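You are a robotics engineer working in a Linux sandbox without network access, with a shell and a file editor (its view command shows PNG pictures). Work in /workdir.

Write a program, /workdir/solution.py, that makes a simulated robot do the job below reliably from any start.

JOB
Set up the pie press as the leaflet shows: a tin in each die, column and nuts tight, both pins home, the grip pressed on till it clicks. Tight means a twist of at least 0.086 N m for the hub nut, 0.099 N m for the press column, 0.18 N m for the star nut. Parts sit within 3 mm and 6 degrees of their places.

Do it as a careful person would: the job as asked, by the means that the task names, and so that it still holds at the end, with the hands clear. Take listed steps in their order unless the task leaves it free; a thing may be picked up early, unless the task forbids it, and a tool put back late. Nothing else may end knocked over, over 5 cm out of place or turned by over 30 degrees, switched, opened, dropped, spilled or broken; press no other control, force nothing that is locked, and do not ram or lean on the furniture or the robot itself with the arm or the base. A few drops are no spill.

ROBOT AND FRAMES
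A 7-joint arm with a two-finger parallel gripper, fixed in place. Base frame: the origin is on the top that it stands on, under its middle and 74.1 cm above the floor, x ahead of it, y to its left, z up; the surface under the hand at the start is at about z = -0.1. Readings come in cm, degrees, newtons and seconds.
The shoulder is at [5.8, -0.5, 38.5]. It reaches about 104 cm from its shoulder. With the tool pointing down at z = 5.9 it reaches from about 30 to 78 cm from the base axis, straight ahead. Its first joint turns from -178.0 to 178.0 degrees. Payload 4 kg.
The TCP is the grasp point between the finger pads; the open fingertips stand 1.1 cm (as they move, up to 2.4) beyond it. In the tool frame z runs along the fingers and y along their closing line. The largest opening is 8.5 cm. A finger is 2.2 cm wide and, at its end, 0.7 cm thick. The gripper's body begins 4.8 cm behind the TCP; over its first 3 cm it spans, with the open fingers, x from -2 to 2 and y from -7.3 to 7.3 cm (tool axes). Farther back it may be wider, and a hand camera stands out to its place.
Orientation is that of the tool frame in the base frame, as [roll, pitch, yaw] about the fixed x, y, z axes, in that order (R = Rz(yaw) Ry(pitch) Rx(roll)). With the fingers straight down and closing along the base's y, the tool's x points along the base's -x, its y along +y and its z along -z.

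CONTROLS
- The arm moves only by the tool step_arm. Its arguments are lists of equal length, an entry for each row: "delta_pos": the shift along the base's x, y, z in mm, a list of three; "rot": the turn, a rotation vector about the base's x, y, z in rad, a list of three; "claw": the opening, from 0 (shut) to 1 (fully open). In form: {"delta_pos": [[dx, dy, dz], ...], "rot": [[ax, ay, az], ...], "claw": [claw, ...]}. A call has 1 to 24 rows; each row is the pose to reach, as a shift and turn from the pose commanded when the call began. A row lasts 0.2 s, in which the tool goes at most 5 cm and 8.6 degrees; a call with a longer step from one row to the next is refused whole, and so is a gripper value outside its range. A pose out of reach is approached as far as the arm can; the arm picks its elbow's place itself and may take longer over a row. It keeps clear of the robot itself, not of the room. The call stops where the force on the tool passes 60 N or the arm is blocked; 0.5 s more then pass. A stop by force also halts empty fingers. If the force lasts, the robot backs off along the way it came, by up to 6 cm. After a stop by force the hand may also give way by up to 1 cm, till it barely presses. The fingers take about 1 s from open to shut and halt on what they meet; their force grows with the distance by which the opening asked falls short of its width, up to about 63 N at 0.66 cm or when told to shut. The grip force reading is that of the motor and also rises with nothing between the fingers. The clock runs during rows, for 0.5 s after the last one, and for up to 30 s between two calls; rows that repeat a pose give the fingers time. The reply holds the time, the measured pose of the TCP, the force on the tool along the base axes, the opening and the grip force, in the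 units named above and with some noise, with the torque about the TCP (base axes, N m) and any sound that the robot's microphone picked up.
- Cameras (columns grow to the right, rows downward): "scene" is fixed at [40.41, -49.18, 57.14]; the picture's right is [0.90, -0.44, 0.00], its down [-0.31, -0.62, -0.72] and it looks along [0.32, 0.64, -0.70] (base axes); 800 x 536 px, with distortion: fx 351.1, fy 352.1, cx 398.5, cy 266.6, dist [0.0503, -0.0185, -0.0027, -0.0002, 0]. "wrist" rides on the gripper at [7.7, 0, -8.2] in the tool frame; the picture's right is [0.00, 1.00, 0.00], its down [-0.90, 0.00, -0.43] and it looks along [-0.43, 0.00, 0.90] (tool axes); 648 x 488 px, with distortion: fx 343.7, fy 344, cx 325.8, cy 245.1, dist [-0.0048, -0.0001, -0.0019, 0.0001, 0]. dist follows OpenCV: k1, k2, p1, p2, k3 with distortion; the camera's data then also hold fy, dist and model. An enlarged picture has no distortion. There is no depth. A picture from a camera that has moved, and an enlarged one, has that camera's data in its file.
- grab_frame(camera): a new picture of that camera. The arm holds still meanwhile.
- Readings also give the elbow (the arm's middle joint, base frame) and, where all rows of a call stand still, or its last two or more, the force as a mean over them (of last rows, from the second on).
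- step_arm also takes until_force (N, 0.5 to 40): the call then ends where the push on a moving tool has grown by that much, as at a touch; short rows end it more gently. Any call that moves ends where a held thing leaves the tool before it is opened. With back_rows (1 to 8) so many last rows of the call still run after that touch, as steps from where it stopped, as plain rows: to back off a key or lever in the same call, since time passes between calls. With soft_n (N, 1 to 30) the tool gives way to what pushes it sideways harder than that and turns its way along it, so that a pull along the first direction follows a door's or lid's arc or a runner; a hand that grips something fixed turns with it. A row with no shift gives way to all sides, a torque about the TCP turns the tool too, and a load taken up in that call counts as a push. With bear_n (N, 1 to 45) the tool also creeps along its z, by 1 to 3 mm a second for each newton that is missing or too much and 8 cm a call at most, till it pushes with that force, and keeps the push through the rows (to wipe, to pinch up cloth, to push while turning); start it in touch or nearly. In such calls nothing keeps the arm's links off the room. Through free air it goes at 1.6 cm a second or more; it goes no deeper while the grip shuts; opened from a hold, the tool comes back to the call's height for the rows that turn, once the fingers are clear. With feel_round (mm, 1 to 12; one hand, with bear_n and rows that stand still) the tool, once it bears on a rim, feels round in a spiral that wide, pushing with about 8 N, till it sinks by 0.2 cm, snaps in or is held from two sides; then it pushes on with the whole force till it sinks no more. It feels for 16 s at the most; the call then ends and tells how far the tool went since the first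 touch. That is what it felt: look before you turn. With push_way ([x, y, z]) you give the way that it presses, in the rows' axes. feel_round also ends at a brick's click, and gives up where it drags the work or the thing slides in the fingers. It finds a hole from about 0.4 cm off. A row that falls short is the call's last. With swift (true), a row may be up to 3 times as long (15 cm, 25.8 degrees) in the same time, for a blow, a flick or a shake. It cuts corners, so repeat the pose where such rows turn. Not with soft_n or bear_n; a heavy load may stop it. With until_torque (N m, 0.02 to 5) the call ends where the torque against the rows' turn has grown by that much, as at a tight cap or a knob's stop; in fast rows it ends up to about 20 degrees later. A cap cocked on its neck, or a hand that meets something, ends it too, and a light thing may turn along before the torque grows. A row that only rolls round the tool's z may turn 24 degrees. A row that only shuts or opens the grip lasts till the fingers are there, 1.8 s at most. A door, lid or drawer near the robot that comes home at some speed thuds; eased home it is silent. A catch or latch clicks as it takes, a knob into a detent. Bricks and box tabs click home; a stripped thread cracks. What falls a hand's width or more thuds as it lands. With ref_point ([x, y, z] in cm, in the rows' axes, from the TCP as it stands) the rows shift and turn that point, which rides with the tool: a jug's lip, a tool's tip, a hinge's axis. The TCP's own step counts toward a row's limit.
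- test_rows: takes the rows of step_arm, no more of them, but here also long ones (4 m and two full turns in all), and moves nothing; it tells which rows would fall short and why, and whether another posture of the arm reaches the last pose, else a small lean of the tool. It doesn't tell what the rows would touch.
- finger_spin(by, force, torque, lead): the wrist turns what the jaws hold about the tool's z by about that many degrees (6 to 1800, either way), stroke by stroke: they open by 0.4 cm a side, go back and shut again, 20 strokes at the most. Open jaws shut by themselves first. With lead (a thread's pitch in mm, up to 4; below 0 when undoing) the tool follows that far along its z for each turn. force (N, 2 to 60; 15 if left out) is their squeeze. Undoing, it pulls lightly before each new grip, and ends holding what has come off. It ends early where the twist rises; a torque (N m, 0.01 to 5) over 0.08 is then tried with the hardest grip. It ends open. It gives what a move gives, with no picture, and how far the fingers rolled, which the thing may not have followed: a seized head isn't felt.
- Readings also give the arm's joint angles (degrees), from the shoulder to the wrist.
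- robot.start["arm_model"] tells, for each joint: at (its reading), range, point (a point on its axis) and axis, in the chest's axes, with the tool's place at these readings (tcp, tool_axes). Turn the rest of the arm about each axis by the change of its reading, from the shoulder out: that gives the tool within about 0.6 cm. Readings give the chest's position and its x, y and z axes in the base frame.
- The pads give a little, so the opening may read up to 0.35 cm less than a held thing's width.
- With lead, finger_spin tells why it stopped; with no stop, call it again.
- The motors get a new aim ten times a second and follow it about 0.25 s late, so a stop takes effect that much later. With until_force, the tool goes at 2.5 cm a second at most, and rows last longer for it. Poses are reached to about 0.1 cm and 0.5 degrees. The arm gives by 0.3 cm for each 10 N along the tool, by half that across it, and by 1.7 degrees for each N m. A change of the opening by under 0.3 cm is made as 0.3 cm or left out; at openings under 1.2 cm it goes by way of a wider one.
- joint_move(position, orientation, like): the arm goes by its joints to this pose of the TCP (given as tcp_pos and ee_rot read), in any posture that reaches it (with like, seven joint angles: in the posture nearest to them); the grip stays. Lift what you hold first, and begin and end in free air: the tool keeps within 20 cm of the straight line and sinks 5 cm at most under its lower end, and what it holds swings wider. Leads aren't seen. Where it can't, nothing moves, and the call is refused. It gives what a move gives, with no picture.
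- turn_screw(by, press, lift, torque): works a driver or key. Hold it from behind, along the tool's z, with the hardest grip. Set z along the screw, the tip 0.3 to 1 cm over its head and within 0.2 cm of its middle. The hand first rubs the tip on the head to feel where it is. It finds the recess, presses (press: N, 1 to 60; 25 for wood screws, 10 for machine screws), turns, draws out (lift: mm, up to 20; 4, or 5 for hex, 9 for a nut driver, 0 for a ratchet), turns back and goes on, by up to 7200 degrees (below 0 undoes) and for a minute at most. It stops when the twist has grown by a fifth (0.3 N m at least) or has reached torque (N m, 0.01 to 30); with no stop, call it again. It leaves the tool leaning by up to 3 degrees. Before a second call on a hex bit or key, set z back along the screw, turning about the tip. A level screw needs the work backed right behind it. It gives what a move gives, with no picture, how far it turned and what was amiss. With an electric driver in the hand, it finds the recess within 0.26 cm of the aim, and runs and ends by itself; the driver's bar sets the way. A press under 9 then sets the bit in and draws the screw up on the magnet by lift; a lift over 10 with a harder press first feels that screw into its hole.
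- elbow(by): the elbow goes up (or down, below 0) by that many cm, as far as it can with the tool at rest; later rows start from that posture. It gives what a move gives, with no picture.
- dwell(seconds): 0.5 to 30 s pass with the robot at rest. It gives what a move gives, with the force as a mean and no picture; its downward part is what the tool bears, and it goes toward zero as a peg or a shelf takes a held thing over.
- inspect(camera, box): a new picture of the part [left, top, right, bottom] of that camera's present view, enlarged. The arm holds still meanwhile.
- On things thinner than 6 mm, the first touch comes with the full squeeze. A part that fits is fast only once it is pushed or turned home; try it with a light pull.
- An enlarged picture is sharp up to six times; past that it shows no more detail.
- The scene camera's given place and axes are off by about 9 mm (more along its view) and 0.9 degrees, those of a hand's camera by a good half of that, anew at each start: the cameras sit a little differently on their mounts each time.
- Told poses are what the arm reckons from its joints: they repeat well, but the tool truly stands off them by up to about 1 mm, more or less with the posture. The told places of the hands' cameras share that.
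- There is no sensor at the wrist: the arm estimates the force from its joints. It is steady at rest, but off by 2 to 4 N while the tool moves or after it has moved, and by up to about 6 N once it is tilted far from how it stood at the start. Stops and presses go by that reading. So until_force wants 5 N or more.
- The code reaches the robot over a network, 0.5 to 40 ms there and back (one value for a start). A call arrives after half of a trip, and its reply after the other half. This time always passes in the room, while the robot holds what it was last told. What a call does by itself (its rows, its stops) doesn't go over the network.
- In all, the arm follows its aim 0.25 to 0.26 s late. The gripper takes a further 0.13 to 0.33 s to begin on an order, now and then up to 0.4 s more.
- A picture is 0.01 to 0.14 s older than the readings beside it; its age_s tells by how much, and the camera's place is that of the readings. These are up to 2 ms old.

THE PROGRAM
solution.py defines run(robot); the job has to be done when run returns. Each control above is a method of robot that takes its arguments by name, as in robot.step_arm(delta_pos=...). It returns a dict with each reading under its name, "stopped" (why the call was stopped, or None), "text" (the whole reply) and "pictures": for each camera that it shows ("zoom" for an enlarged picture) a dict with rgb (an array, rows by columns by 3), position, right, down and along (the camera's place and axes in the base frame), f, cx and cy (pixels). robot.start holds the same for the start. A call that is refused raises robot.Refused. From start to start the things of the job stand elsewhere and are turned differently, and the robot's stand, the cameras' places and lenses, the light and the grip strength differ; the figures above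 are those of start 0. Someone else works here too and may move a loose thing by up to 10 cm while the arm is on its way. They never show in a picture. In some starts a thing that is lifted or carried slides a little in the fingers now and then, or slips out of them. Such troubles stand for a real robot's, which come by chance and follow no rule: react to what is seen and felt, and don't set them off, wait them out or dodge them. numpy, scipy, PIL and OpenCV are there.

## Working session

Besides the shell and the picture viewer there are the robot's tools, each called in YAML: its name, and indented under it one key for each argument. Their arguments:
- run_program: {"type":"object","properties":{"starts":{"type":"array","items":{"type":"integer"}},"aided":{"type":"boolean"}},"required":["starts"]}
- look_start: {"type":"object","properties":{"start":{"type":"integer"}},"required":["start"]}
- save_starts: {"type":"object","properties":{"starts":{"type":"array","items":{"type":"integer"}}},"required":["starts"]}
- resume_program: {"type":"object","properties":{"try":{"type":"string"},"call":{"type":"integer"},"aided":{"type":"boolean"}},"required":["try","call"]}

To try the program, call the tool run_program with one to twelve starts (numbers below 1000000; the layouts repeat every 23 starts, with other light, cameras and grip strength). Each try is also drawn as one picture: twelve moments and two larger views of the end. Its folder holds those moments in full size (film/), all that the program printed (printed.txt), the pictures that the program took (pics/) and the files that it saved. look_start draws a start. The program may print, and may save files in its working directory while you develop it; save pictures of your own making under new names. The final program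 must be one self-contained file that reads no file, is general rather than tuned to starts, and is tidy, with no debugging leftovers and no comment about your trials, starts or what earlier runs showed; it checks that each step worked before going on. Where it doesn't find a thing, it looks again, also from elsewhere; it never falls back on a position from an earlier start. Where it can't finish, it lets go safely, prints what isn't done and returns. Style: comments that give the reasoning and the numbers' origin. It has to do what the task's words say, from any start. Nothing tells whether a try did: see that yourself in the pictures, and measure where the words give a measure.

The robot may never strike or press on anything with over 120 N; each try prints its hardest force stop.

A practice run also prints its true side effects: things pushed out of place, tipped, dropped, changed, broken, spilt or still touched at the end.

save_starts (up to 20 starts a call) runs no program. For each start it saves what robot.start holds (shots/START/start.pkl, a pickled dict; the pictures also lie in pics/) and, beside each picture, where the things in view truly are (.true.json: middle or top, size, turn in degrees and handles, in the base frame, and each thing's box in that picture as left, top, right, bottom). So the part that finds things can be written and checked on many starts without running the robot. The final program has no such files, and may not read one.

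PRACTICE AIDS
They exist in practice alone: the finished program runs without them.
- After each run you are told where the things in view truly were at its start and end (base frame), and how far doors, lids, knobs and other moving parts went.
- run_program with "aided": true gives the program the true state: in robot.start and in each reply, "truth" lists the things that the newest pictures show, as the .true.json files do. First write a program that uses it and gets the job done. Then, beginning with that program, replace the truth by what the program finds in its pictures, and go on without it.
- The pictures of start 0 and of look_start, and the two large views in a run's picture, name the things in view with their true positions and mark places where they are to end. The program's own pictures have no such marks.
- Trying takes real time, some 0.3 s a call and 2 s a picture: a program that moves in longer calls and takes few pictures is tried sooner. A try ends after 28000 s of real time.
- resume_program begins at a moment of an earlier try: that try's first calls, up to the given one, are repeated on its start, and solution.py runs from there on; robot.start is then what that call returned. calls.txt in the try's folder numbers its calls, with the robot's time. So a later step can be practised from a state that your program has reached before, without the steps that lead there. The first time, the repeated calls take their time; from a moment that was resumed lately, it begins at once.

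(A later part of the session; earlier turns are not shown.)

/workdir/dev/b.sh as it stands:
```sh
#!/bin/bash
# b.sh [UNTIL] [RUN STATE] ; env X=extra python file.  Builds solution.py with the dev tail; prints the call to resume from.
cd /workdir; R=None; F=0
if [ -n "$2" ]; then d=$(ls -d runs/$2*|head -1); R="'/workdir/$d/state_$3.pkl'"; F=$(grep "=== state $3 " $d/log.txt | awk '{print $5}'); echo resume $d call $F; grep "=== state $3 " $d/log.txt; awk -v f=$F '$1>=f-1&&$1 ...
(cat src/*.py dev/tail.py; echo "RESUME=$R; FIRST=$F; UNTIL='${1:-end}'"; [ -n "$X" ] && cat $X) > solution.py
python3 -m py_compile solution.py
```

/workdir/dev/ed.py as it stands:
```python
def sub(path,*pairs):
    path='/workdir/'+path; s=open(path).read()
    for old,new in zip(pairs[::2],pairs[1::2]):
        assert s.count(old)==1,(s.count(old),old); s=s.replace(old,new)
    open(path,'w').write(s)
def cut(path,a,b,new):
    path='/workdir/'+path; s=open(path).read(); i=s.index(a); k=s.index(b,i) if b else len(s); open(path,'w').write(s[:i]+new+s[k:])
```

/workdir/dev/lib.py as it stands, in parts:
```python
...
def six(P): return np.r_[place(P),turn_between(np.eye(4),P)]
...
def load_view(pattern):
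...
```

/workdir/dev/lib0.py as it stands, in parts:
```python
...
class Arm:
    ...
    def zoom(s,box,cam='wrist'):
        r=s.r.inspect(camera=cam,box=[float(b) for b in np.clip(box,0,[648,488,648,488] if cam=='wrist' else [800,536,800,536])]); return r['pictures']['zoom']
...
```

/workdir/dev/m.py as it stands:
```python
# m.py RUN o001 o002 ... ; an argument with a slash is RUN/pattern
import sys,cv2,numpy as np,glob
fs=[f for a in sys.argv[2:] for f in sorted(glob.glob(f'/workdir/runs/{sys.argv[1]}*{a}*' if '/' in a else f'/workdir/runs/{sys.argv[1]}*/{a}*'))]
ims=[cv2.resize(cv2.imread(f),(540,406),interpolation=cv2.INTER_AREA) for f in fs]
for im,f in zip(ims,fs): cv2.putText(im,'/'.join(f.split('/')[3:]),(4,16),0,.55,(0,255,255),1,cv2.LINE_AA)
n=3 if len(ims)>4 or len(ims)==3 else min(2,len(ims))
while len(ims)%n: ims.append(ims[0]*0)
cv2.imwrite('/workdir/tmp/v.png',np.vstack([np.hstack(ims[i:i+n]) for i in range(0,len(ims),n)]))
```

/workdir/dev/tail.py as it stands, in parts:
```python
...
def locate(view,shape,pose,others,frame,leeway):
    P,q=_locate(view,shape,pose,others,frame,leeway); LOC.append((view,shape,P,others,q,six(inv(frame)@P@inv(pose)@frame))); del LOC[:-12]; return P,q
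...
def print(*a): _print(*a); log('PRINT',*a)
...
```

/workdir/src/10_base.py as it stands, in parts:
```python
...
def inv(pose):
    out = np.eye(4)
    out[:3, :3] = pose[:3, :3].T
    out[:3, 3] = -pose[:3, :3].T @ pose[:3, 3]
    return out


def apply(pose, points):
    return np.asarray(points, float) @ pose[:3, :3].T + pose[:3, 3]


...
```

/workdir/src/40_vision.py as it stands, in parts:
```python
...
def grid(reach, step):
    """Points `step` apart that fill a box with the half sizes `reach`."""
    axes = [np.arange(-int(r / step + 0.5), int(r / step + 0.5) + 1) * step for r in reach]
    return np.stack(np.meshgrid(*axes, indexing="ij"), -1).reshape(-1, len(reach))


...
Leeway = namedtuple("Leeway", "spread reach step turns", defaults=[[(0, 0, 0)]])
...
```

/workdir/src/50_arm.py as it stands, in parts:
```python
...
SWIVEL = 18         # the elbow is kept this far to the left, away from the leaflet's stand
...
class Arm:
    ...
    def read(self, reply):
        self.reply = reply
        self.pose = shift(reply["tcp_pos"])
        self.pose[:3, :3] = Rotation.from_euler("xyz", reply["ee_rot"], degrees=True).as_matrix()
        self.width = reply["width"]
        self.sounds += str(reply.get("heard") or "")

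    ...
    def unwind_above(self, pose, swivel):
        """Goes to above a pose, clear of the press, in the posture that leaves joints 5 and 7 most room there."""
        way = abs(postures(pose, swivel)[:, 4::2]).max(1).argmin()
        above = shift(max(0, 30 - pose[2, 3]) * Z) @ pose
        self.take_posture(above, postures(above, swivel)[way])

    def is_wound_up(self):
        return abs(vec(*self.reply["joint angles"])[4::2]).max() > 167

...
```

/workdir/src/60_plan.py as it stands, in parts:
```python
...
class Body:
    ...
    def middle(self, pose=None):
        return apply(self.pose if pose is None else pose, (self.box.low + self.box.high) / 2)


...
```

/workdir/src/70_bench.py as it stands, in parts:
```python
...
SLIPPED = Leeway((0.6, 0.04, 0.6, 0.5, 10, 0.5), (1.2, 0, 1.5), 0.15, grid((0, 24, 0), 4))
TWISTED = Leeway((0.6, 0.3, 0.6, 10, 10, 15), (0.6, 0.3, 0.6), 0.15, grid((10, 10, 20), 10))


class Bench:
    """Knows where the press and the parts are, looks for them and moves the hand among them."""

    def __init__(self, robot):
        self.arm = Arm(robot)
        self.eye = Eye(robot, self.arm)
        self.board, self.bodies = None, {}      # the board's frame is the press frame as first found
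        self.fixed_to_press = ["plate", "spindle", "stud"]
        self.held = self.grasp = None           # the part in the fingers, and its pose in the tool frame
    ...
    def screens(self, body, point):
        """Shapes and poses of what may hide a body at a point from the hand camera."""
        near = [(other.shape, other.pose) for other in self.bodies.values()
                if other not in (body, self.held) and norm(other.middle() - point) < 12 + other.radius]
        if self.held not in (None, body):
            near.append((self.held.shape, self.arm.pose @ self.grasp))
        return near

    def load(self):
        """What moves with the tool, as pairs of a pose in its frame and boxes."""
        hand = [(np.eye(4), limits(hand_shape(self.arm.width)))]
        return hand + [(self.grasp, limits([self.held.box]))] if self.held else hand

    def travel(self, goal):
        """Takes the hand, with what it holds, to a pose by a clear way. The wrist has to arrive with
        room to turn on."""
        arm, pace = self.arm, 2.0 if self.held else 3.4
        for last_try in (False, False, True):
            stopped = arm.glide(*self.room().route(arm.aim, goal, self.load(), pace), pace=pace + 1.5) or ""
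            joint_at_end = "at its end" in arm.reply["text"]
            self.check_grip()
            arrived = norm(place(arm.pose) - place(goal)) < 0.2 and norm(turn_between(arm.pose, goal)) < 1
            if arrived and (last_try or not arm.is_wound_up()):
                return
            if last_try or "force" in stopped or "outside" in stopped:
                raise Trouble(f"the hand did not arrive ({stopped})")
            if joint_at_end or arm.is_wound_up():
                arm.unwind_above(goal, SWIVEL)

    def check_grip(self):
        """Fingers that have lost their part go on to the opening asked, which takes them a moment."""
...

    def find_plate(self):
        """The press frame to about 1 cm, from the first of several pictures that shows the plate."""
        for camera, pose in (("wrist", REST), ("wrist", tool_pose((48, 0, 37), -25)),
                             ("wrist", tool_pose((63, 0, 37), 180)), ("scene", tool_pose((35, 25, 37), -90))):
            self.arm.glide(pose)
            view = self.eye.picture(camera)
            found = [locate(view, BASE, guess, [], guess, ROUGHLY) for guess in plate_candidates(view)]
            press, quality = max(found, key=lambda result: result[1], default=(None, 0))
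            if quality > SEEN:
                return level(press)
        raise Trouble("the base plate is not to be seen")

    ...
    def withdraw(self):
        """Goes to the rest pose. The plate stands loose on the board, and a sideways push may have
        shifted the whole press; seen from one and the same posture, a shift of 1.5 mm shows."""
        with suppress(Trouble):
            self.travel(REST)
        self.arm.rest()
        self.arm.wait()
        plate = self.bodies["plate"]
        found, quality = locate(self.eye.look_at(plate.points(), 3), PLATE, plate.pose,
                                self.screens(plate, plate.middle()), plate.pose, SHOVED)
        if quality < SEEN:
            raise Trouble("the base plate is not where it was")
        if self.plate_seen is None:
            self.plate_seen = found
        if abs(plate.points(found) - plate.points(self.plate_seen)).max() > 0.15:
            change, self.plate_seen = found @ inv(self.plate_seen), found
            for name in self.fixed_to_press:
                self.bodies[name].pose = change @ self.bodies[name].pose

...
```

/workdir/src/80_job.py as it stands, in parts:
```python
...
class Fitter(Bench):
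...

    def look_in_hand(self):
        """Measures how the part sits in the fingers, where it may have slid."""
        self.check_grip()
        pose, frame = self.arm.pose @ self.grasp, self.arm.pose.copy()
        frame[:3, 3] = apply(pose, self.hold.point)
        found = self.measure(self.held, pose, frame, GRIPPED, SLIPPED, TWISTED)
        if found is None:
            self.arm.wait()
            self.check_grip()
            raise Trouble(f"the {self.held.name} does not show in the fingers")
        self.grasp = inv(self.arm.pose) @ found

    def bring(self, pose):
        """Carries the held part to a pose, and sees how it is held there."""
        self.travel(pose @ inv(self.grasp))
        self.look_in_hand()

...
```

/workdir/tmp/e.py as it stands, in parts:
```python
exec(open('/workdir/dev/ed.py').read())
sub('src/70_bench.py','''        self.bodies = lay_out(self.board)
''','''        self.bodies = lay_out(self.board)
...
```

View /workdir/tmp/v.png

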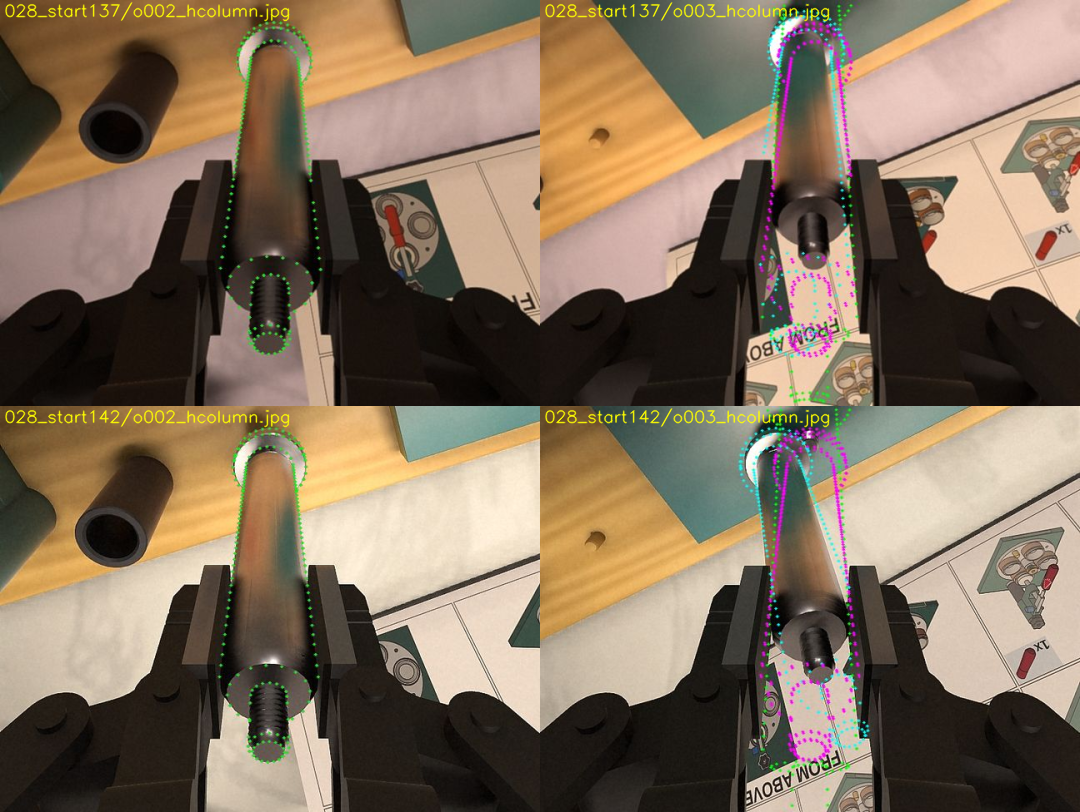

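```bash
cd /workdir && for d in runs/026* runs/027* runs/028*; do grep -A12 'take die 4' $d/log.txt | grep 'gripped\|offer\|!call.*step\|NOTE' | head -3 | sed 's/.*\] \[/[/' | cut -c1-90 | tr '\n' ' '; echo $d | cut -c6-; done | grep '\['; cat dev/lib.py
```

```text
[ -8  90  13  32 -70   5  58] [-19  80 -44 134 -25 -95  34] 026_start112
[-13  96 -18  21 -93  -6 110] [-17  82 -42 130 -21 -98  34] 026_start113
[-11  89  12  35 -80   4  68] [-21  79 -43 135 -25 -95  33] 026_start114
[-19  94   1  25 -67   0  66] [ -30   85  -46  132  -17 -100   40] 026_start115
[ -1  91  25  31 -79   8  54] [-14  79 -42 134 -24 -94  33] 026_start116
[-11  95 -17  25 -71  -7  87] [ -14   83  -41  132  -19 -100   33] 026_start117
[-12  90  23  32 -77   8  53] [-23  79 -43 134 -26 -94  32] 026_start118
[-13  97 -21  20 -94  -8 114] [-13  79 -39 130 -24 -95  29] 026_start119
[ -9  93 -16  29 -58  -9  72] [ -8  81 -41 130 -26 -99  29]  plate 0.83 [-0.03 -0.02  0.15] NOTE shifted 75 026_start120
[-12  95 -20  28 -60  -8  79] [ -16   85  -42  133  -17 -102   37] 026_start121
[-13  90  20  33 -79   8  60] [-25  78 -42 135 -23 -93  32] 026_start122
[ -6  90  23  33 -77   8  53] [-16  75 -39 135 -26 -91  28] 026_start123
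[ -3  89  26  34 -80   8  53] [-15  75 -40 135 -26 -91  28] 027_start124
[-20  93 -13  28 -59  -6  71] [ -23   83  -42  132  -21 -101   33] 027_start125
[-18  95   9  23 -64   3  55] [-29  84 -45 131 -19 -99  39] 027_start126
[-10  96  30  22 -82   6  51] [-22  81 -41 131 -20 -97  33] 027_start127
[-17  95 -14  27 -64  -5  78] [ -24   85  -43  133  -17 -100   37] 027_start128
[-18  89 -11  34 -93  -5 104] [  57   89   61  137 -171   60   93] 027_start129
[-16  93 -16  29 -52  -5  68] [ -21   86  -46  132  -18 -102   39] 027_start130
[  -5   95   55   32   71  -18 -126] [ 52  88  59 137   6 -63 -81] 027_start131
[-11  95 -18  25 -74  -8  89] [-12  81 -39 131 -22 -99  30] 027_start132
[-12  91  22  32 -79   7  57] [-22  78 -40 134 -25 -93  30] 027_start133
[ -1  80  23  51 -77  14  58] [-18  65 -41 131 -36 -69  34] 027_start135
[-13  90  16  33 -76   5  60] [-23  79 -42 134 -25 -94  32] 028_start141
[ -9  94 -20  29 -59 -11  76] [  -7   81  -39  130  -25 -100   28] 028_start143
[-12  95 -22  27 -62  -7  83] [ -16   85  -44  131  -20 -101   36] 028_start144
[-22  91 -21  31 -99  -9 118] NOTE unwind 18 [  49   84   56  138 -174   62  103] NOTE refused joint_move it found no way there; nothing moved 028_start145
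import glob,pickle,json,sys,os,time
os.chdir('/workdir/tmp')
exec(''.join(open(f).read() for f in sorted(glob.glob('/workdir/src/*.py'))))
np.set_printoptions(precision=2,suppress=True,linewidth=200)
def six(P): return np.r_[place(P),turn_between(np.eye(4),P)]
def press_of(k):
    t=json.load(open(f'/workdir/shots/{k}/pics/000_scene.true.json'))['things']
    g={x['name']:vec(*x['centre']) for x in t}
    a,b=g['turntable'],g['press punch']; yaw=heading(b-a)-heading(vec(71.5,-1.5))
    return shift(b[0],b[1],b[2]-4.8-BOARD)@turn(yaw*Z)@shift(-39,-4,0)
class Fake:
    def __init__(s,k=1): s.start=pickle.load(open(f'/workdir/shots/{k}/start.pkl','rb'))
def job_of(k):
    j=Assembly(Fake(k)); j.board=press_of(k); j.bodies=lay_out(j.board); return j
def load_view(pattern):
    d,poses,st=pickle.load(open(sorted(glob.glob('/workdir/runs/'+pattern))[0],'rb'))
    v=View.__new__(View); v.__dict__=d; v.image=np.float32(cv2.imdecode(v.image,1)); v.smooth=cv2.GaussianBlur(v.image,(0,0),1.0); v.maps={}
    j=Assembly(Fake()); j.arm.width=v.hand[0]; j.arm.pose=j.arm.aim=st['tool']; v.hand=(hand_shape(v.hand[0]),v.hand[1])
    j.board,j.eye.mount,j.eye.on_tool,j.fixed_to_press=st['board'],st['mount'],st['on_tool'],list(st['fixed']); j.bodies=lay_out(j.board)
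    for n,p in st['poses'].items():
        if n in j.bodies: j.bodies[n].pose=p
    for n,m in st.get('marks',{}).items(): j.bodies[n].lost_at,j.bodies[n].seat=m
    j.st=st; j.held=j.bodies.get(st['held']); j.grasp=st['grasp']; j.eye.look_at=lambda *a:v
    return v,poses,j
def overlay(v,items):
    im=np.uint8(v.image)
    for (sh,P,oth),col in zip(items,[(255,0,255),(0,255,0),(0,255,255)]*9):
        p,n,w=v.outline(sh,P,oth,5)
        for q in v.pixels(apply(inv(v.pose)@P,p)): cv2.circle(im,(int(q[0]*8),int(q[1]*8)),7,col,-1,cv2.LINE_AA,3)
    return im[...,::-1]
```

```bash
cd /workdir && cat > tmp/a1.py <<'E'
exec(open('/workdir/dev/lib.py').read())
for s in (137,142):
    v,poses,j=load_view(f'028*{s}/v003*'); part=j.held; hold=part.holds[0]
    pose,frame=j.arm.pose@j.grasp,j.arm.pose.copy(); frame[:3,3]=apply(pose,hold.point)
    oth=j.screens(part,part.middle(pose))
    for L in (Leeway((0.6,0.3,2,10,10,15),(0.6,0.3,3.6),0.2,grid((10,10,20),10)),Leeway((0.6,0.3,3,10,10,5),(0.6,0.3,4),0.3,grid((12,12,0),3))):
        t=time.time(); P,q=locate(v,part.shape,pose,oth,frame,L); print(s,round(q,2),six(inv(frame)@P@inv(pose)@frame),round(time.time()-t,1))
E
python3 tmp/a1.py
```

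```text
137 0.53 [-0.14 -0.05  2.49  2.41  8.03 -0.46] 0.6
137 0.77 [-0.33 -0.07  2.35  2.91  1.14 -4.25] 0.5
142 0.55 [-0.51  0.17  2.63  9.77 -1.56  1.78] 0.5
142 0.77 [-0.54 -0.13  2.22  8.05 -0.96  5.83] 0.5
```

```bash
cd /workdir && python3 - <<'E'
exec(open('dev/ed.py').read())
sub('src/70_bench.py',
"""0.15, grid((10, 10, 20), 10))
""","""0.15, grid((10, 10, 20), 10))
CAUGHT = Leeway((0.6, 0.3, 3, 10, 10, 5), (0.6, 0.3, 4), 0.3, grid((12, 12, 0), 3))     # by its end, as it fell
""",
"""            self.check_grip()
            arrived =""","""            if self.held and stopped:
                self.look_in_hand()
            arrived =""",
"""if arrived and (last_try or not arm.is_wound_up()):""","""if arrived and (last_try or self.held or not arm.is_wound_up()):""",
"""                arm.unwind_above(goal, SWIVEL)
""","""                with suppress(Trouble):
                    arm.unwind_above(goal, SWIVEL)
""",
"GRIPPED, SLIPPED, TWISTED)" if 0 else "class Bench:","class Bench:",
'''to a pose by a clear way. The wrist has to arrive with
        room to turn on."""''','''to a pose by a clear way. An empty hand should arrive
        with room for the wrist to turn on."""''')
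sub('src/80_job.py',"GRIPPED, SLIPPED, TWISTED)","GRIPPED, SLIPPED, TWISTED, CAUGHT)")
E
grep -n "self.travel" src/80_job.py; X=dev/drop.py dev/b.sh column
```

```text
64:        self.travel(shift(2 * Z) @ tools[costs.argmin()])
84:        self.travel(expected @ tool @ shift(-(clear + 2) * Z))
125:        self.travel(pose @ inv(self.grasp))
174:                self.travel(shift(3 * Z) @ self.held.pose @ inv(self.grasp))
357:        self.travel(self.eye.viewpoint(apply(self.bodies["head"].pose, PIVOT - 3.5 * Y), 20,
371:            self.travel(shift(5.5 * Z) @ tool)
```

```bash
cd /workdir && python3 - <<'E'
exec(open('dev/ed.py').read())
s=open('src/80_job.py').read(); i=s.index('    def look_in_hand'); k=s.index('    def bring'); f=s[i:k]
open('src/80_job.py','w').write(s[:i]+s[k:])
sub('src/70_bench.py',"    def find_plate(self):",f+"    def find_plate(self):",
"""            if self.held and stopped:
""","""            self.check_grip()
            if self.held and stopped:
""")
E
X=dev/drop.py dev/b.sh column
```

```text
(no output)
```

run_program:
  starts: [139,140,142,146]
  aided: true

```text
start 139: the program ran to its end; ended at 237 s after 142 calls; force stops 0; side effects: none; picture: runs/029_start139/film.png
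truly, at the start (base frame, cm): thrust washer middle [73.1, -12.1, 1.6], turned 142.0 degrees; turntable middle [84.4, -22.8, 3.2], turned 142.0 degrees; index pin middle [59.2, 19.7, 3.0], turned 142.0 degrees; pie die middle [100.6, -12.6, 2.0], turned 142.0 degrees; pie tin middle [39.5, 35.9, 1.8], turned 142.0 degrees; pie die middle [93.5, -7.1, 2.0], turned 142.0 degrees; pie tin middle [46.6, 30.3, 1.8], turned 142.0 degrees; pie die middle [86.4, -1.5, 2.0], turned 142.0 degrees; pie tin middle [53.6, 24.8, 1.8], turned 142.0 degrees; pie die middle [77.5, -4.7, 2.0], turned 142.0 degrees; pie tin middle [34.2, 29.2, 1.8], turned 142.0 degrees; column sleeve middle [36.6, 7.0, 3.7], turned 142.0 degrees; press punch middle [29.0, 22.5, 5.5], turned 142.0 degrees; press head middle [32.8, 14.4, 3.9], turned 142.0 degrees; press lever middle [49.3, 10.3, 2.2], turned 142.0 degrees; pivot pin middle [42.5, 24.0, 2.3], turned 32.0 degrees
truly, at the end (base frame, cm): thrust washer middle [73.1, -12.1, 1.6], turned 142.0 degrees; turntable middle [84.4, -22.8, 3.2], turned 142.0 degrees; index pin middle [59.2, 19.7, 3.0], turned 142.0 degrees; pie die middle [100.6, -12.6, 2.0], turned 142.0 degrees; pie tin middle [39.5, 35.9, 1.8], turned 142.0 degrees; pie die middle [93.5, -7.1, 2.0], turned 142.0 degrees; pie tin middle [46.6, 30.3, 1.8], turned 142.0 degrees; pie die middle [86.4, -1.5, 2.0], turned 142.0 degrees; pie tin middle [53.6, 24.8, 1.8], turned 142.0 degrees; pie die middle [77.5, -4.7, 2.0], turned 142.0 degrees; pie tin middle [34.2, 29.2, 1.8], turned 142.0 degrees; column sleeve middle [36.6, 7.0, 3.7], turned 142.0 degrees; press punch middle [29.0, 22.5, 5.5], turned 142.0 degrees; press head middle [32.8, 14.4, 3.9], turned 142.0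 degrees; press lever middle [49.3, 10.3, 2.2], turned 142.0 degrees; pivot pin middle [42.5, 24.0, 2.3], turned 39.0 degrees
Setback at the column: the column is not in the fingers.
Setback at the column: the fingers met something on the way to the column.
Setback at the column: the fingers met something on the way to the column.
Setback at the column: the fingers met something on the way to the column.
Setback at the column: the fingers met something on the way to the column.
Setback at the column: the fingers met something on the way to the column.
Stopped: the fingers met something on the way to the column. Not fitted: column, sleeve, washer, turntable, hub nut, index pin, die 1, die 2, die 3, die 4, tin 1, tin 2, tin 3, tin 4, punch, head, lever, star nut, pivot pin, grip.

start 140: the program ran to its end; ended at 204 s after 52 calls; force stops 0; side effects: none; picture: runs/029_start140/film.png
truly, at the start (base frame, cm): thrust washer middle [74.5, -13.3, 2.0], turned 140.0 degrees; turntable middle [85.4, -24.3, 3.6], turned 140.0 degrees; index pin middle [61.6, 18.9, 3.3], turned 140.0 degrees; pie die middle [102.0, -14.7, 2.4], turned 140.0 degrees; pie tin middle [42.3, 35.6, 2.1], turned 140.0 degrees; pie die middle [95.0, -8.9, 2.4], turned 140.0 degrees; pie tin middle [49.2, 29.8, 2.1], turned 140.0 degrees; pie die middle [88.1, -3.2, 2.4], turned 140.0 degrees; pie tin middle [56.1, 24.1, 2.1], turned 140.0 degrees; pie die middle [79.2, -6.1, 2.4], turned 140.0 degrees; pie tin middle [36.9, 29.1, 2.1], turned 140.0 degrees; column sleeve middle [38.6, 6.9, 4.1], turned 140.0 degrees; press punch middle [31.4, 22.5, 5.8], turned 140.0 degrees; press head middle [35.1, 14.4, 4.2], turned 140.0 degrees; press lever middle [51.4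, 9.8, 2.5], turned 140.0 degrees; pivot pin middle [45.0, 23.6, 2.6], turned 30.0 degrees
truly, at the end (base frame, cm): thrust washer middle [74.5, -13.3, 2.0], turned 140.0 degrees; turntable middle [85.4, -24.3, 3.6], turned 140.0 degrees; index pin middle [61.6, 18.9, 3.3], turned 140.0 degrees; pie die middle [102.0, -14.7, 2.4], turned 140.0 degrees; pie tin middle [42.3, 35.6, 2.1], turned 140.0 degrees; pie die middle [95.0, -8.9, 2.4], turned 140.0 degrees; pie tin middle [49.2, 29.8, 2.1], turned 140.0 degrees; pie die middle [88.1, -3.2, 2.4], turned 140.0 degrees; pie tin middle [56.1, 24.1, 2.1], turned 140.0 degrees; pie die middle [79.2, -6.1, 2.4], turned 140.0 degrees; pie tin middle [36.9, 29.1, 2.1], turned 140.0 degrees; column sleeve middle [38.6, 6.9, 4.1], turned 140.0 degrees; press punch middle [31.4, 22.5, 5.8], turned 140.0 degrees; press head middle [35.1, 14.4, 4.2], turned 140.0 degrees; press lever middle [51.4, 9.8, 2.5], turned 140.0 degrees; pivot pin middle [44.9, 23.6, 2.6], turned 52.0 degrees

start 142: the program ran to its end; ended at 206 s after 52 calls; force stops 0; side effects: none; picture: runs/029_start142/film.png
truly, at the start (base frame, cm): thrust washer middle [74.6, -15.8, 2.3], turned 137.0 degrees; turntable middle [84.8, -27.5, 3.9], turned 137.0 degrees; index pin middle [63.6, 17.1, 3.6], turned 137.0 degrees; pie die middle [101.9, -18.8, 2.7], turned 137.0 degrees; pie tin middle [45.4, 34.9, 2.4], turned 137.0 degrees; pie die middle [95.3, -12.7, 2.7], turned 137.0 degrees; pie tin middle [51.9, 28.7, 2.4], turned 137.0 degrees; pie die middle [88.8, -6.5, 2.7], turned 137.0 degrees; pie tin middle [58.5, 22.6, 2.4], turned 137.0 degrees; pie die middle [79.6, -8.9, 2.7], turned 137.0 degrees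; pie tin middle [39.5, 28.7, 2.4], turned 137.0 degrees; column sleeve middle [39.9, 6.4, 4.4], turned 137.0 degrees; press punch middle [33.7, 22.5, 6.2], turned 137.0 degrees; press head middle [36.8, 14.1, 4.5], turned 137.0 degrees; press lever middle [52.9, 8.6, 2.8], turned 137.0 degrees; pivot pin middle [47.3, 22.8, 2.9], turned 27.0 degrees
truly, at the end (base frame, cm): thrust washer middle [74.6, -15.8, 2.3], turned 137.0 degrees; turntable middle [84.8, -27.5, 3.9], turned 137.0 degrees; index pin middle [63.6, 17.1, 3.6], turned 137.0 degrees; pie die middle [101.9, -18.8, 2.7], turned 137.0 degrees; pie tin middle [45.4, 34.9, 2.4], turned 137.0 degrees; pie die middle [95.3, -12.7, 2.7], turned 137.0 degrees; pie tin middle [51.9, 28.7, 2.4], turned 137.0 degrees; pie die middle [88.8, -6.5, 2.7], turned 137.0 degrees; pie tin middle [58.5, 22.6, 2.4], turned 137.0 degrees; pie die middle [79.6, -8.9, 2.7], turned 137.0 degrees; pie tin middle [39.5, 28.7, 2.4], turned 137.0 degrees; column sleeve middle [39.9, 6.4, 4.4], turned 137.0 degrees; press punch middle [33.7, 22.5, 6.2], turned 137.0 degrees; press head middle [36.8, 14.1, 4.5], turned 137.0 degrees; press lever middle [52.9, 8.6, 2.8], turned 137.0 degrees; pivot pin middle [47.2, 22.7, 2.9], turned 48.0 degrees

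start 146: the program ran to its end; ended at 410 s after 151 calls; force stops 0; side effects: none; picture: runs/029_start146/film.png
truly, at the start (base frame, cm): thrust washer middle [71.5, -17.6, 2.3], turned 136.0 degrees; turntable middle [81.7, -29.4, 3.9], turned 136.0 degrees; index pin middle [60.8, 15.4, 3.6], turned 136.0 degrees; pie die middle [98.8, -20.9, 2.7], turned 136.0 degrees; pie tin middle [42.7, 33.4, 2.4], turned 136.0 degrees; pie die middle [92.3, -14.6, 2.7], turned 136.0 degrees; pie tin middle [49.2, 27.1, 2.4], turned 136.0 degrees; pie die middle [85.8, -8.4, 2.7], turned 136.0 degrees; pie tin middle [55.7, 20.9, 2.4], turned 136.0 degrees; pie die middle [76.6, -10.8, 2.7], turned 136.0 degrees; pie tin middle [36.8, 27.2, 2.4], turned 136.0 degrees; column sleeve middle [37.0, 4.9, 4.4], turned 136.0 degrees; press punch middle [31.0, 21.1, 6.2], turned 136.0 degrees; press head middle [34.0, 12.7, 4.5], turned 136.0 degrees; press lever middle [50.0, 7.0, 2.8], turned 136.0 degrees; pivot pin middle [44.5, 21.2, 2.9], turned 26.0 degrees
truly, at the end (base frame, cm): thrust washer middle [71.5, -17.6, 2.3], turned 136.0 degrees; turntable middle [81.7, -29.4, 3.9], turned 136.0 degrees; index pin middle [60.8, 15.4, 3.6], turned 136.0 degrees; pie die middle [98.8, -20.9, 2.7], turned 136.0 degrees; pie tin middle [42.7, 33.4, 2.4], turned 136.0 degrees; pie die middle [92.3, -14.6, 2.7], turned 136.0 degrees; pie tin middle [49.2, 27.1, 2.4], turned 136.0 degrees; pie die middle [85.8, -8.4, 2.7], turned 136.0 degrees; pie tin middle [55.7, 20.9, 2.4], turned 136.0 degrees; pie die middle [76.6, -10.8, 2.7], turned 136.0 degrees; pie tin middle [36.8, 27.2, 2.4], turned 136.0 degrees; column sleeve middle [37.0,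 4.9, 4.4], turned 136.0 degrees; press punch middle [31.0, 21.1, 6.2], turned 136.0 degrees; press head middle [34.0, 12.7, 4.5], turned 136.0 degrees; press lever middle [53.8, 8.5, 1.8], turned 47.0 degrees; pivot pin middle [44.5, 21.2, 2.9], turned 47.0 degrees
Setback at the column: the column is not in the fingers.
Setback at the column: the fingers met something on the way to the column.
Setback at the column: the column is not on its stud.
```

```bash
cd /workdir && for s in 139 146; do d=$(ls -d runs/029*$s); echo $d; sed -n '/injected/,$p' $d/log.txt | grep -v 'joint_move {}\|=== state\| plate ' | sed 's/  */ /g' | cut -c1-190 | head -32; done; python3 dev/m.py 029 139/o003 139/o004 139/o005 139/o006 146/o003 146/o004
```

```text
runs/029_start139
NOTE injected drop column row 5
PRINT Setback at the column: the column is not in the fingers.
LET GO call 37
 HINTS3 [-33. 37. -3.]1.00 [ 1. 24. -3.]0.99 [-36. 28. -3.]0.99 [-27. 39. -3.]0.98 [-27. 32. -3.]0.97
SEARCH column call 46 lost [ 1.79 11.8 11.21] ax[ 0. -0. 1.]
 g4 [-33. 37. -2.75] [0.44 0.43 0.43 0.41] cpu 3
 g5 [ 1. 24. -2.75] [0.73 0.67 0.66 0.6 ] [ 0.01 23.32 -1.9 ] ax[-1. -0. -0.03] cpu 3
 x6 0.72 snapped
 FOUND column [ 0.02 23.32 -1.86] ax[-1. 0. -0.05] 
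take column hold 1 lean 18 twist -16 cost 12.5 load 0.78 call 52
 s7 column [0.64, 0.7] [ 0.05 -0.01 0. 0. 0. -0.14] WIDE [ 0.05 -0.02 -0.03 -1.71 0.75 -0.04] 
PRINT Setback at the column: the fingers met something on the way to the column.
LET GO call 58
 HINTS8 [-33. 37. -3.]1.00 [-36. 28. -3.]0.99 [ 2. 22. -1.]0.98 [-27. 39. -3.]0.97 [-28. 32. -3.]0.98
take column hold 1 lean 17 twist -16 cost 12.3 load 0.78 call 68
 s9 column [0.69, 0.71] [ 0.03 -0. 0. 0. -0. 0.33] 
PRINT Setback at the column: the fingers met something on the way to the column.
LET GO call 74
 HINTS10 [-33. 37. -3.]1.00 [-36. 28. -3.]0.98 [ 2. 22. -1.]0.98 [-26. 38. -3.]0.97 [-27. 32. -3.]0.98
take column hold 1 lean 17 twist -16 cost 12.2 load 0.78 call 84
 s11 column [0.53, 0.69] [ 0.01 -0.03 0. 0. 0. 0.15] WIDE [ 0.02 0.13 -0.01 -1.39 0.8 1.5 ] 
PRINT Setback at the column: the fingers met something on the way to the column.
LET GO call 90
 HINTS12 [-33. 37. -3.]1.00 [-36. 28. -3.]0.99 [ 2. 22. -1.]0.98 [-27. 39. -3.]0.98 [-28. 32. -3.]0.98
take column hold 1 lean 18 twist -15 cost 12.1 load 0.78 call 100
 s13 column [0.69, 0.7] [-0. -0.01 0. -0. -0. 0.17] 
PRINT Setback at the column: the fingers met something on the way to the column.
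LET GO call 106
 HINTS14 [-33. 37. -3.]1.00 [ 2. 22. -1.]0.99 [-36. 28. -3.]0.99 [-27. 39. -3.]0.97 [-27. 32. -3.]0.97
take column hold 1 lean 18 twist -15 cost 12.0 load 0.78 call 116
 s15 column [0.49, 0.67] [-0.02 -0.03 0. -0. 0. -0.13] WIDE [ 0.04 0.1 -0.01 0.57 -0.53 1.05] 
PRINT Setback at the column: the fingers met something on the way to the column.
runs/029_start146
NOTE injected drop column row 4
PRINT Setback at the column: the column is not in the fingers.
LET GO call 37
 HINTS3 [ 8. 19. -3.]0.94 [-1. 24. -3.]0.85 [-54. 38. -3.]0.80 [13. 14. -1.]0.79 [16. 12. 13.]0.78
SEARCH column call 46 lost [ 3.59 11.73 10.73] ax[-0. -0. 1.]
 g4 [ 8. 19. -2.75] [0.57 0.53 0.53 0.53] [11.72 23.15 3.2 ] ax[-0.4 -0.41 0.82] cpu 3
 x5 0.29 
 x6 0.29 
 g7 [-1. 24. -2.75] [0.82 0.8 0.66 0.62] [-0.15 23.9 -2.03] ax[-0.93 0.36 -0.04] cpu 3
 x8 0.73 snapped
 FOUND column [-0.16 23.89 -2. ] ax[-0.93 0.36 -0.02] 
take column hold 1 lean 16 twist -37 cost 12.3 load 0.76 call 57
 s9 column [0.54, 0.62] [-0.11 0.29 0. -0. -0. -0.19] WIDE [-0.16 0.27 -0.39 4.42 -1.9 -0.76] 
PRINT Setback at the column: the fingers met something on the way to the column.
LET GO call 63
 HINTS10 [ 8. 19. -3.]0.96 [17. 11. -1.]0.94 [ 2. 22. -1.]0.86 [-3. 28. -3.]0.84 [-54. 38. -3.]0.85
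take column hold 4 lean 20 twist -42 cost 17.4 load 0.71 call 73
 s11 column [0.72, 0.74] [-0. -0.04 0. 0. 0. 0.1 ] 
 gripped 2.2 72.1 [1.1, -0.6, 2.7] [ -4 67 47 100 -64 66 20]
 h12 column [0.68, 0.74, 0.74, 0.76] [-0.08 -0.04 -0.03 -0.06 0.2 -0.21] 
 h13 column [0.61, 0.73, 0.72, 0.74] [-0.01 0.09 -0.02 -0.11 0.24 -0.39] WIDE [-0.21 0.1 0.23 -0.25 -2.78 -1.03] 
 offer14 [ 0.08 0.03 -0.01] [ 63 91 49 111 -131 -22 19]
 push [-0.02 0.04 0.43] dF [ 1.39 -0.35 6.9 ] 2.17 72.1 call 87
 h15 column [0.7, 0.71, 0.71] [ 0.05 0. 0.01 0. -0.02 0.01] 
take column hold 0 lean 0 twist 30 cost 0.0 load 0.75 call 90
NOTE unwind 18 [ -44 47 -54 91 -138 -63 175]
 !moved 97 press lever [13.8 -2.7 -1.35] 90 47.0
 s16 column [0.12, 0.13] [-0.48 -0.45 0. 0. 0. -0. ] NONE [-0.56 -0.58 -0.34 9.48 -0.05 -0.88] 
PRINT Setback at the column: the column is not on its stud.
LET GO call 97
 HINTS17 [ 5. 22. -3.]0.95 [11. 10. -1.]0.92 [18. 8. -1.]0.89 [17. 38. -3.]0.88 [11. 16. -1.]0.86
SEARCH column call 104 lost [ 0.09 11.8 7.96] ax[0. 0. 1.]
```

View /workdir/tmp/v.png

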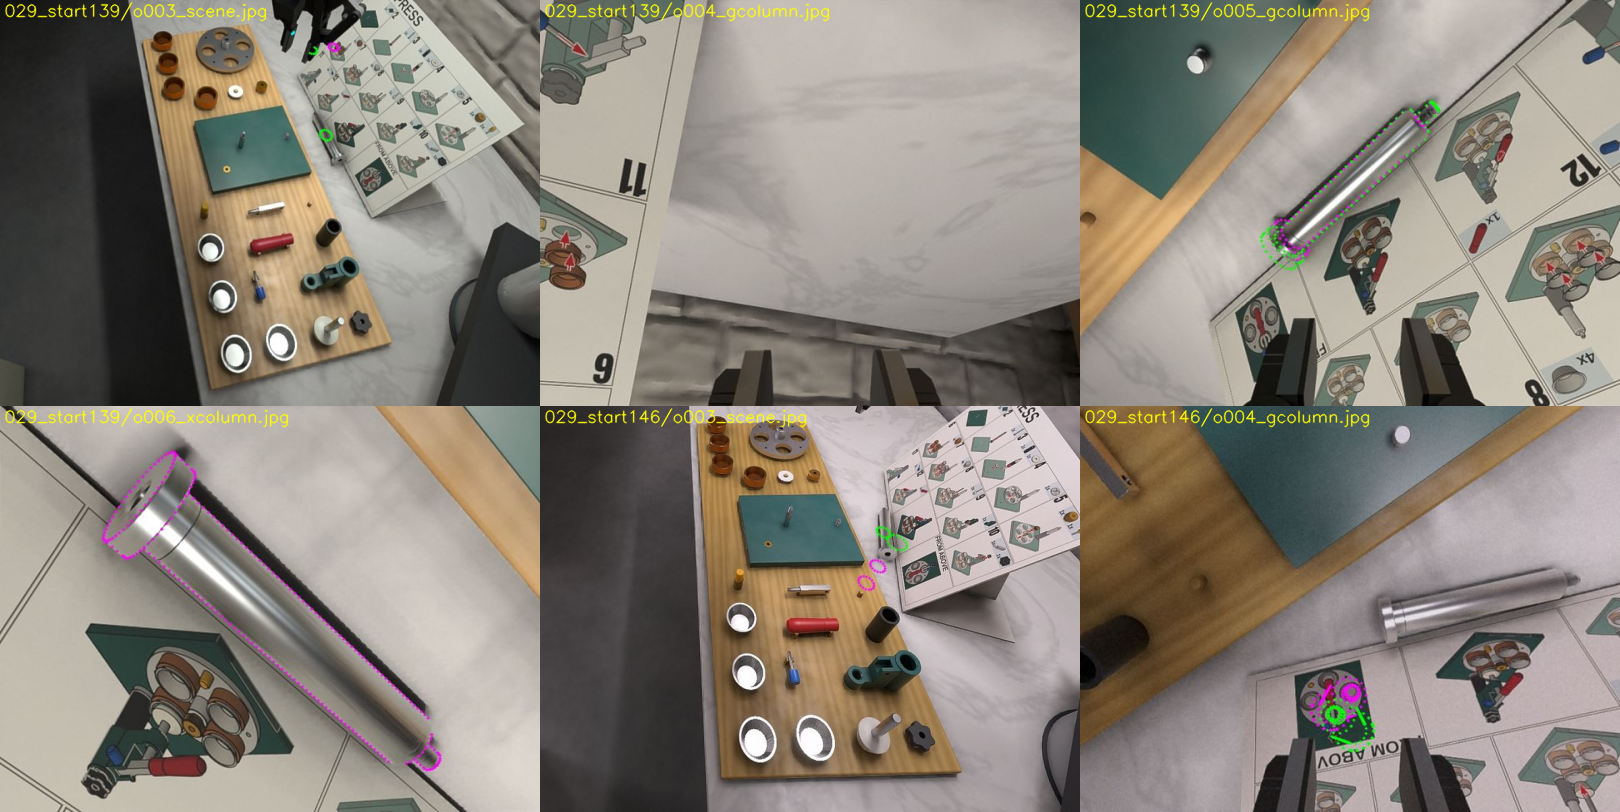

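```bash
cd /workdir && ls runs/029_start139/pics | head -12; python3 - <<'E'
import cv2,glob,numpy as np
ims=[]
for d in ['029_start139','029_start146','028_start136','028_start138','028_start141','028_start144']:
    f=sorted(glob.glob(f'runs/{d}/pics/*zoom*.*g'))[0]; print(f); ims.append(cv2.resize(cv2.imread(f),(540,406),interpolation=cv2.INTER_AREA))
cv2.imwrite('tmp/w.png',np.vstack([np.hstack(ims[:3]),np.hstack(ims[3:])]))
E
python3 dev/m.py 029 146/o014 146/o015 146/o016; sed -n '/HINTS17/,$p' runs/029_start146/log.txt | grep -v 'joint_move {}\|=== state\| plate ' | sed 's/  */ /g' | cut -c1-160;  grep -A4 'NOTE unwind' runs/029_start146/log.txt | cut -c1-250; grep '!call.*step' runs/029_start146/log.txt | cut -c1-300
```

```text
000_scene.json
000_scene.png
000_wrist.json
000_wrist.png
005_zoom.json
005_zoom.png
007_zoom.json
007_zoom.png
010_zoom.json
010_zoom.png
012_zoom.json
012_zoom.png
runs/029_start139/pics/005_zoom.png
runs/029_start146/pics/005_zoom.png
runs/028_start136/pics/005_zoom.png
runs/028_start138/pics/005_zoom.png
runs/028_start141/pics/005_zoom.png
runs/028_start144/pics/005_zoom.png
 HINTS17 [ 5. 22. -3.]0.95 [11. 10. -1.]0.92 [18. 8. -1.]0.89 [17. 38. -3.]0.88 [11. 16. -1.]0.86
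SEARCH column call 104 lost [ 0.09 11.8 7.96] ax[0. 0. 1.]
 g18 [ 5. 22. -2.75] [0.55 0.54 0.54 0.54] [10.89 22.79 3.23] ax[-0.31 -0.26 0.91] cpu 3
 x19 0.24 
 x20 0.3 
 g21 [11. 10. -1.25] [0.63 0.47 0.46 0.44] [13.66 9.35 0.14] ax[ 0.95 -0.27 -0.14] cpu 3
 x22 0.69 snapped
 FOUND column [13.76 9.42 0.33] ax[ 0.94 -0.28 -0.19] 
take column hold 1 lean 26 twist 118 cost 12.8 load 0.62 call 115
 s23 column [0.71, 0.69] [ 0.01 -0.01 0. 0. 0. -0.06] 
 gripped 2.2 74.5 [-0.3, 0.1, 3.4] [ 44 56 31 126 -4 0 98]
 h24 column [0.64, 0.67, 0.66, 0.52] [ 0.09 0.01 -0.03 -0.03 -0.05 -0.11] 
 h25 column [0.73, 0.74, 0.72] [-0.05 0.01 -0.04 -0.02 -0.22 -0.06] 
 offer26 [ 0.13 -0.07 -0.01] [ 39 73 20 133 -62 -65 -32]
 push [-0.11 0.05 0.24] STOP dF [-1.92 -0.74 -0.4 ] 2.2 74.6 call 129
 h27 column [0.73, 0.73, 0.69] [ 0.03 0.03 -0.03 -0.02 -0.24 -0.09] 
take column hold 0 lean 0 twist 30 cost 0.0 load 0.75 call 132
 s28 column [0.68, 0.65] [ 0.08 -0.15 0. 0. 0. -0.38] 
 !call 140 finger_spin {'fingers rolled': 960.0, 'strokes': 6} [20.5, 54.0, 58.8, 97.8, -52.5, 59.7, -167.7] [38.49, 11.19, 62.69]
 !call 141 finger_spin {'stopped': 'the twist at the wrist rose to the torque asked for', 'fingers rolled': 466.0, 'strokes': 5} [5.5, 44.7, 30.4, 96.3, -28.1, 
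 s29 column [0.7, 0.68] [ 0. 0. 0.02 -0.02 0.07 4.47] 
END real 466
NOTE unwind 18 [ -44   47  -54   91 -138  -63  175]
  !call 95 joint_move {} [4.7, 31.3, 29.2, 87.7, -16.2, 65.2, 44.0] [28.08, 1.21, 74.3]
  !moved 97 press lever [13.8  -2.7  -1.35] 90 47.0
 s16 column [0.12, 0.13] [-0.48 -0.45  0.    0.    0.   -0.  ] NONE [-0.56 -0.58 -0.34  9.48 -0.05 -0.88] 
PRINT Setback at the column: the column is not on its stud.
```

View /workdir/tmp/w.png

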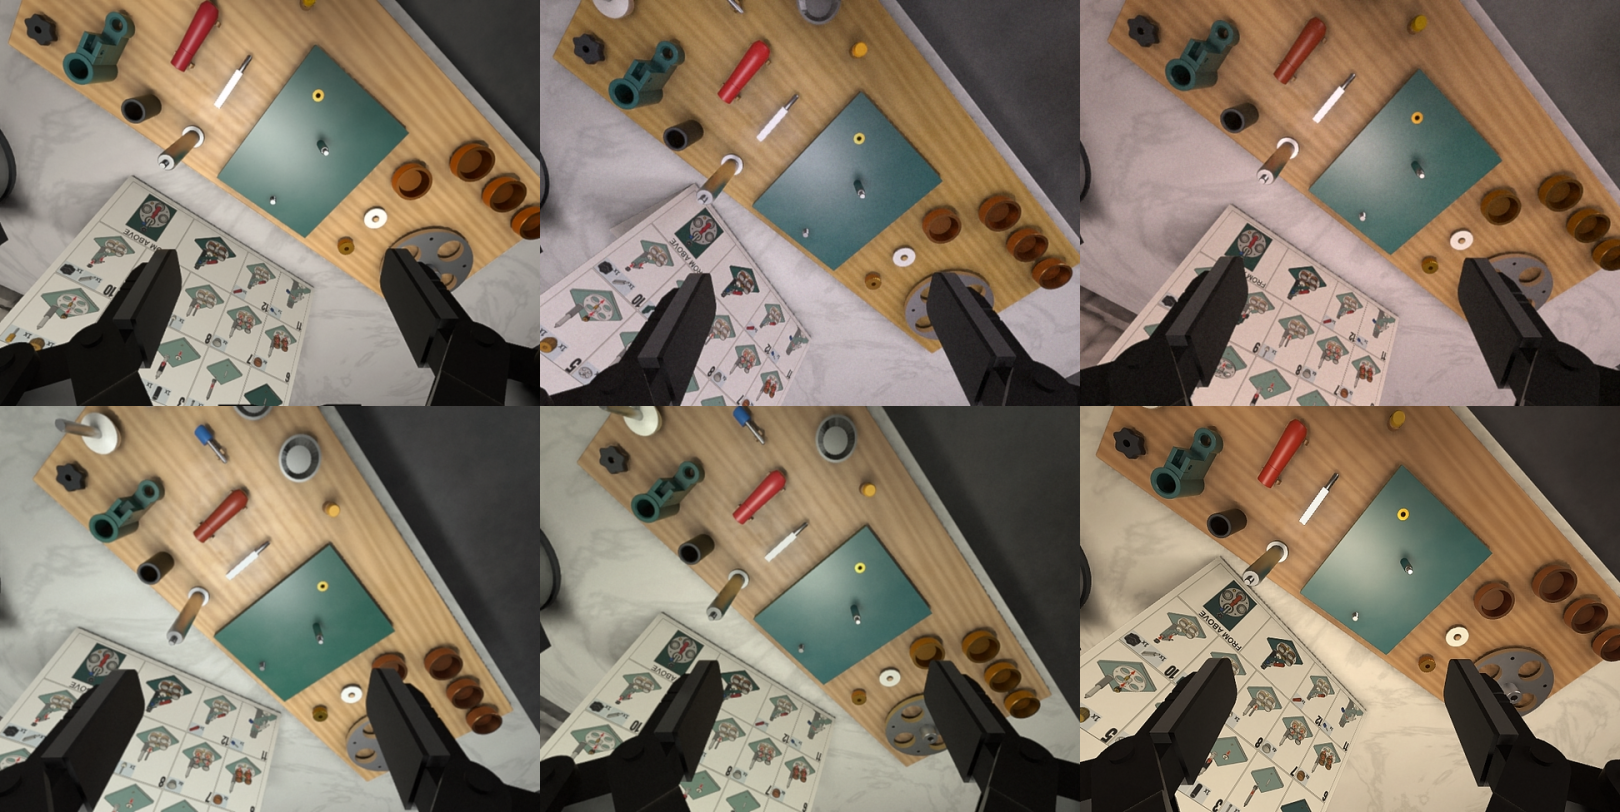

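View /workdir/tmp/v.png

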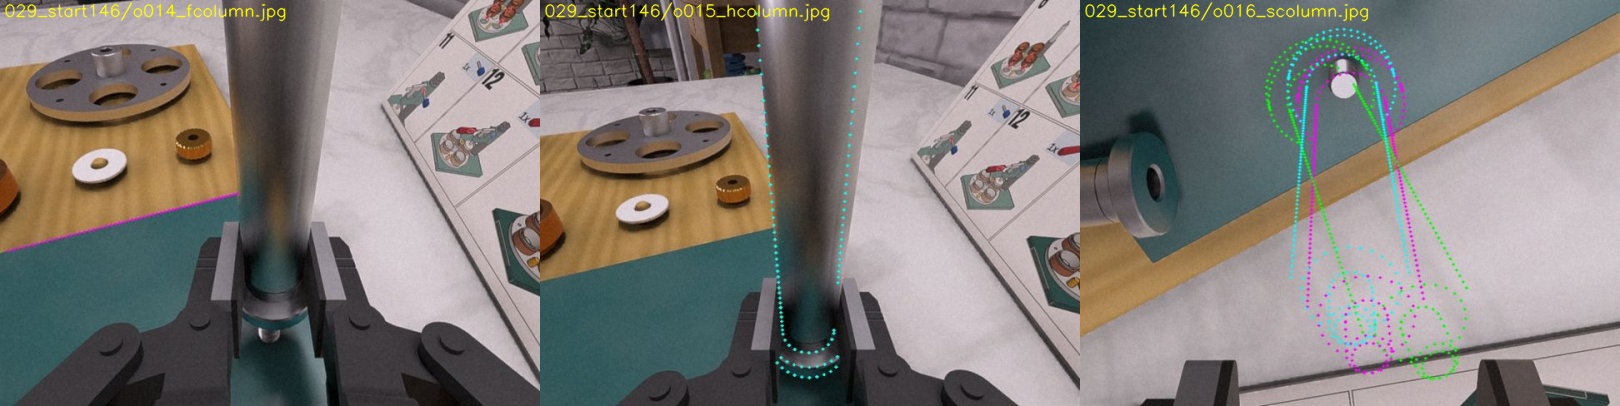

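```bash
cd /workdir && cat runs/029_start139/pics/005_zoom.json | head -c 600; echo; cat > tmp/a2.py <<'E'
exec(open('/workdir/dev/lib.py').read())
def first_view(d):
    f=sorted(glob.glob(d+'/pics/*zoom.json'))[0]; c=json.load(open(f)); st=pickle.load(open(d+'/state_survey.pkl','rb'))[0]
    return c,f,st
c,f,st=first_view('/workdir/runs/029_start139'); print(c.keys())
v,_,j=load_view('029*139/v003*'); cv2.imwrite('/workdir/tmp/v.png',np.hstack([cv2.resize(np.uint8(v.image)[...,::-1],None,fx=1,fy=1)])); print(v.image.shape, cv2.imread(f[:-4]+'png').shape)
E
python3 tmp/a2.py
```

```text
{"position": [54.85, 12.87, 45.07], "right": [1.0, 0.0029, 0.0022], "down": [0.0017, -0.9022, 0.4314], "along": [0.0032, -0.4314, -0.9022], "f": 340.4, "cx": 325.8, "cy": 243.2, "age_s": 0.11}
dict_keys(['position', 'right', 'down', 'along', 'f', 'cx', 'cy', 'age_s'])
(538, 800, 3) (488, 648, 3)
```

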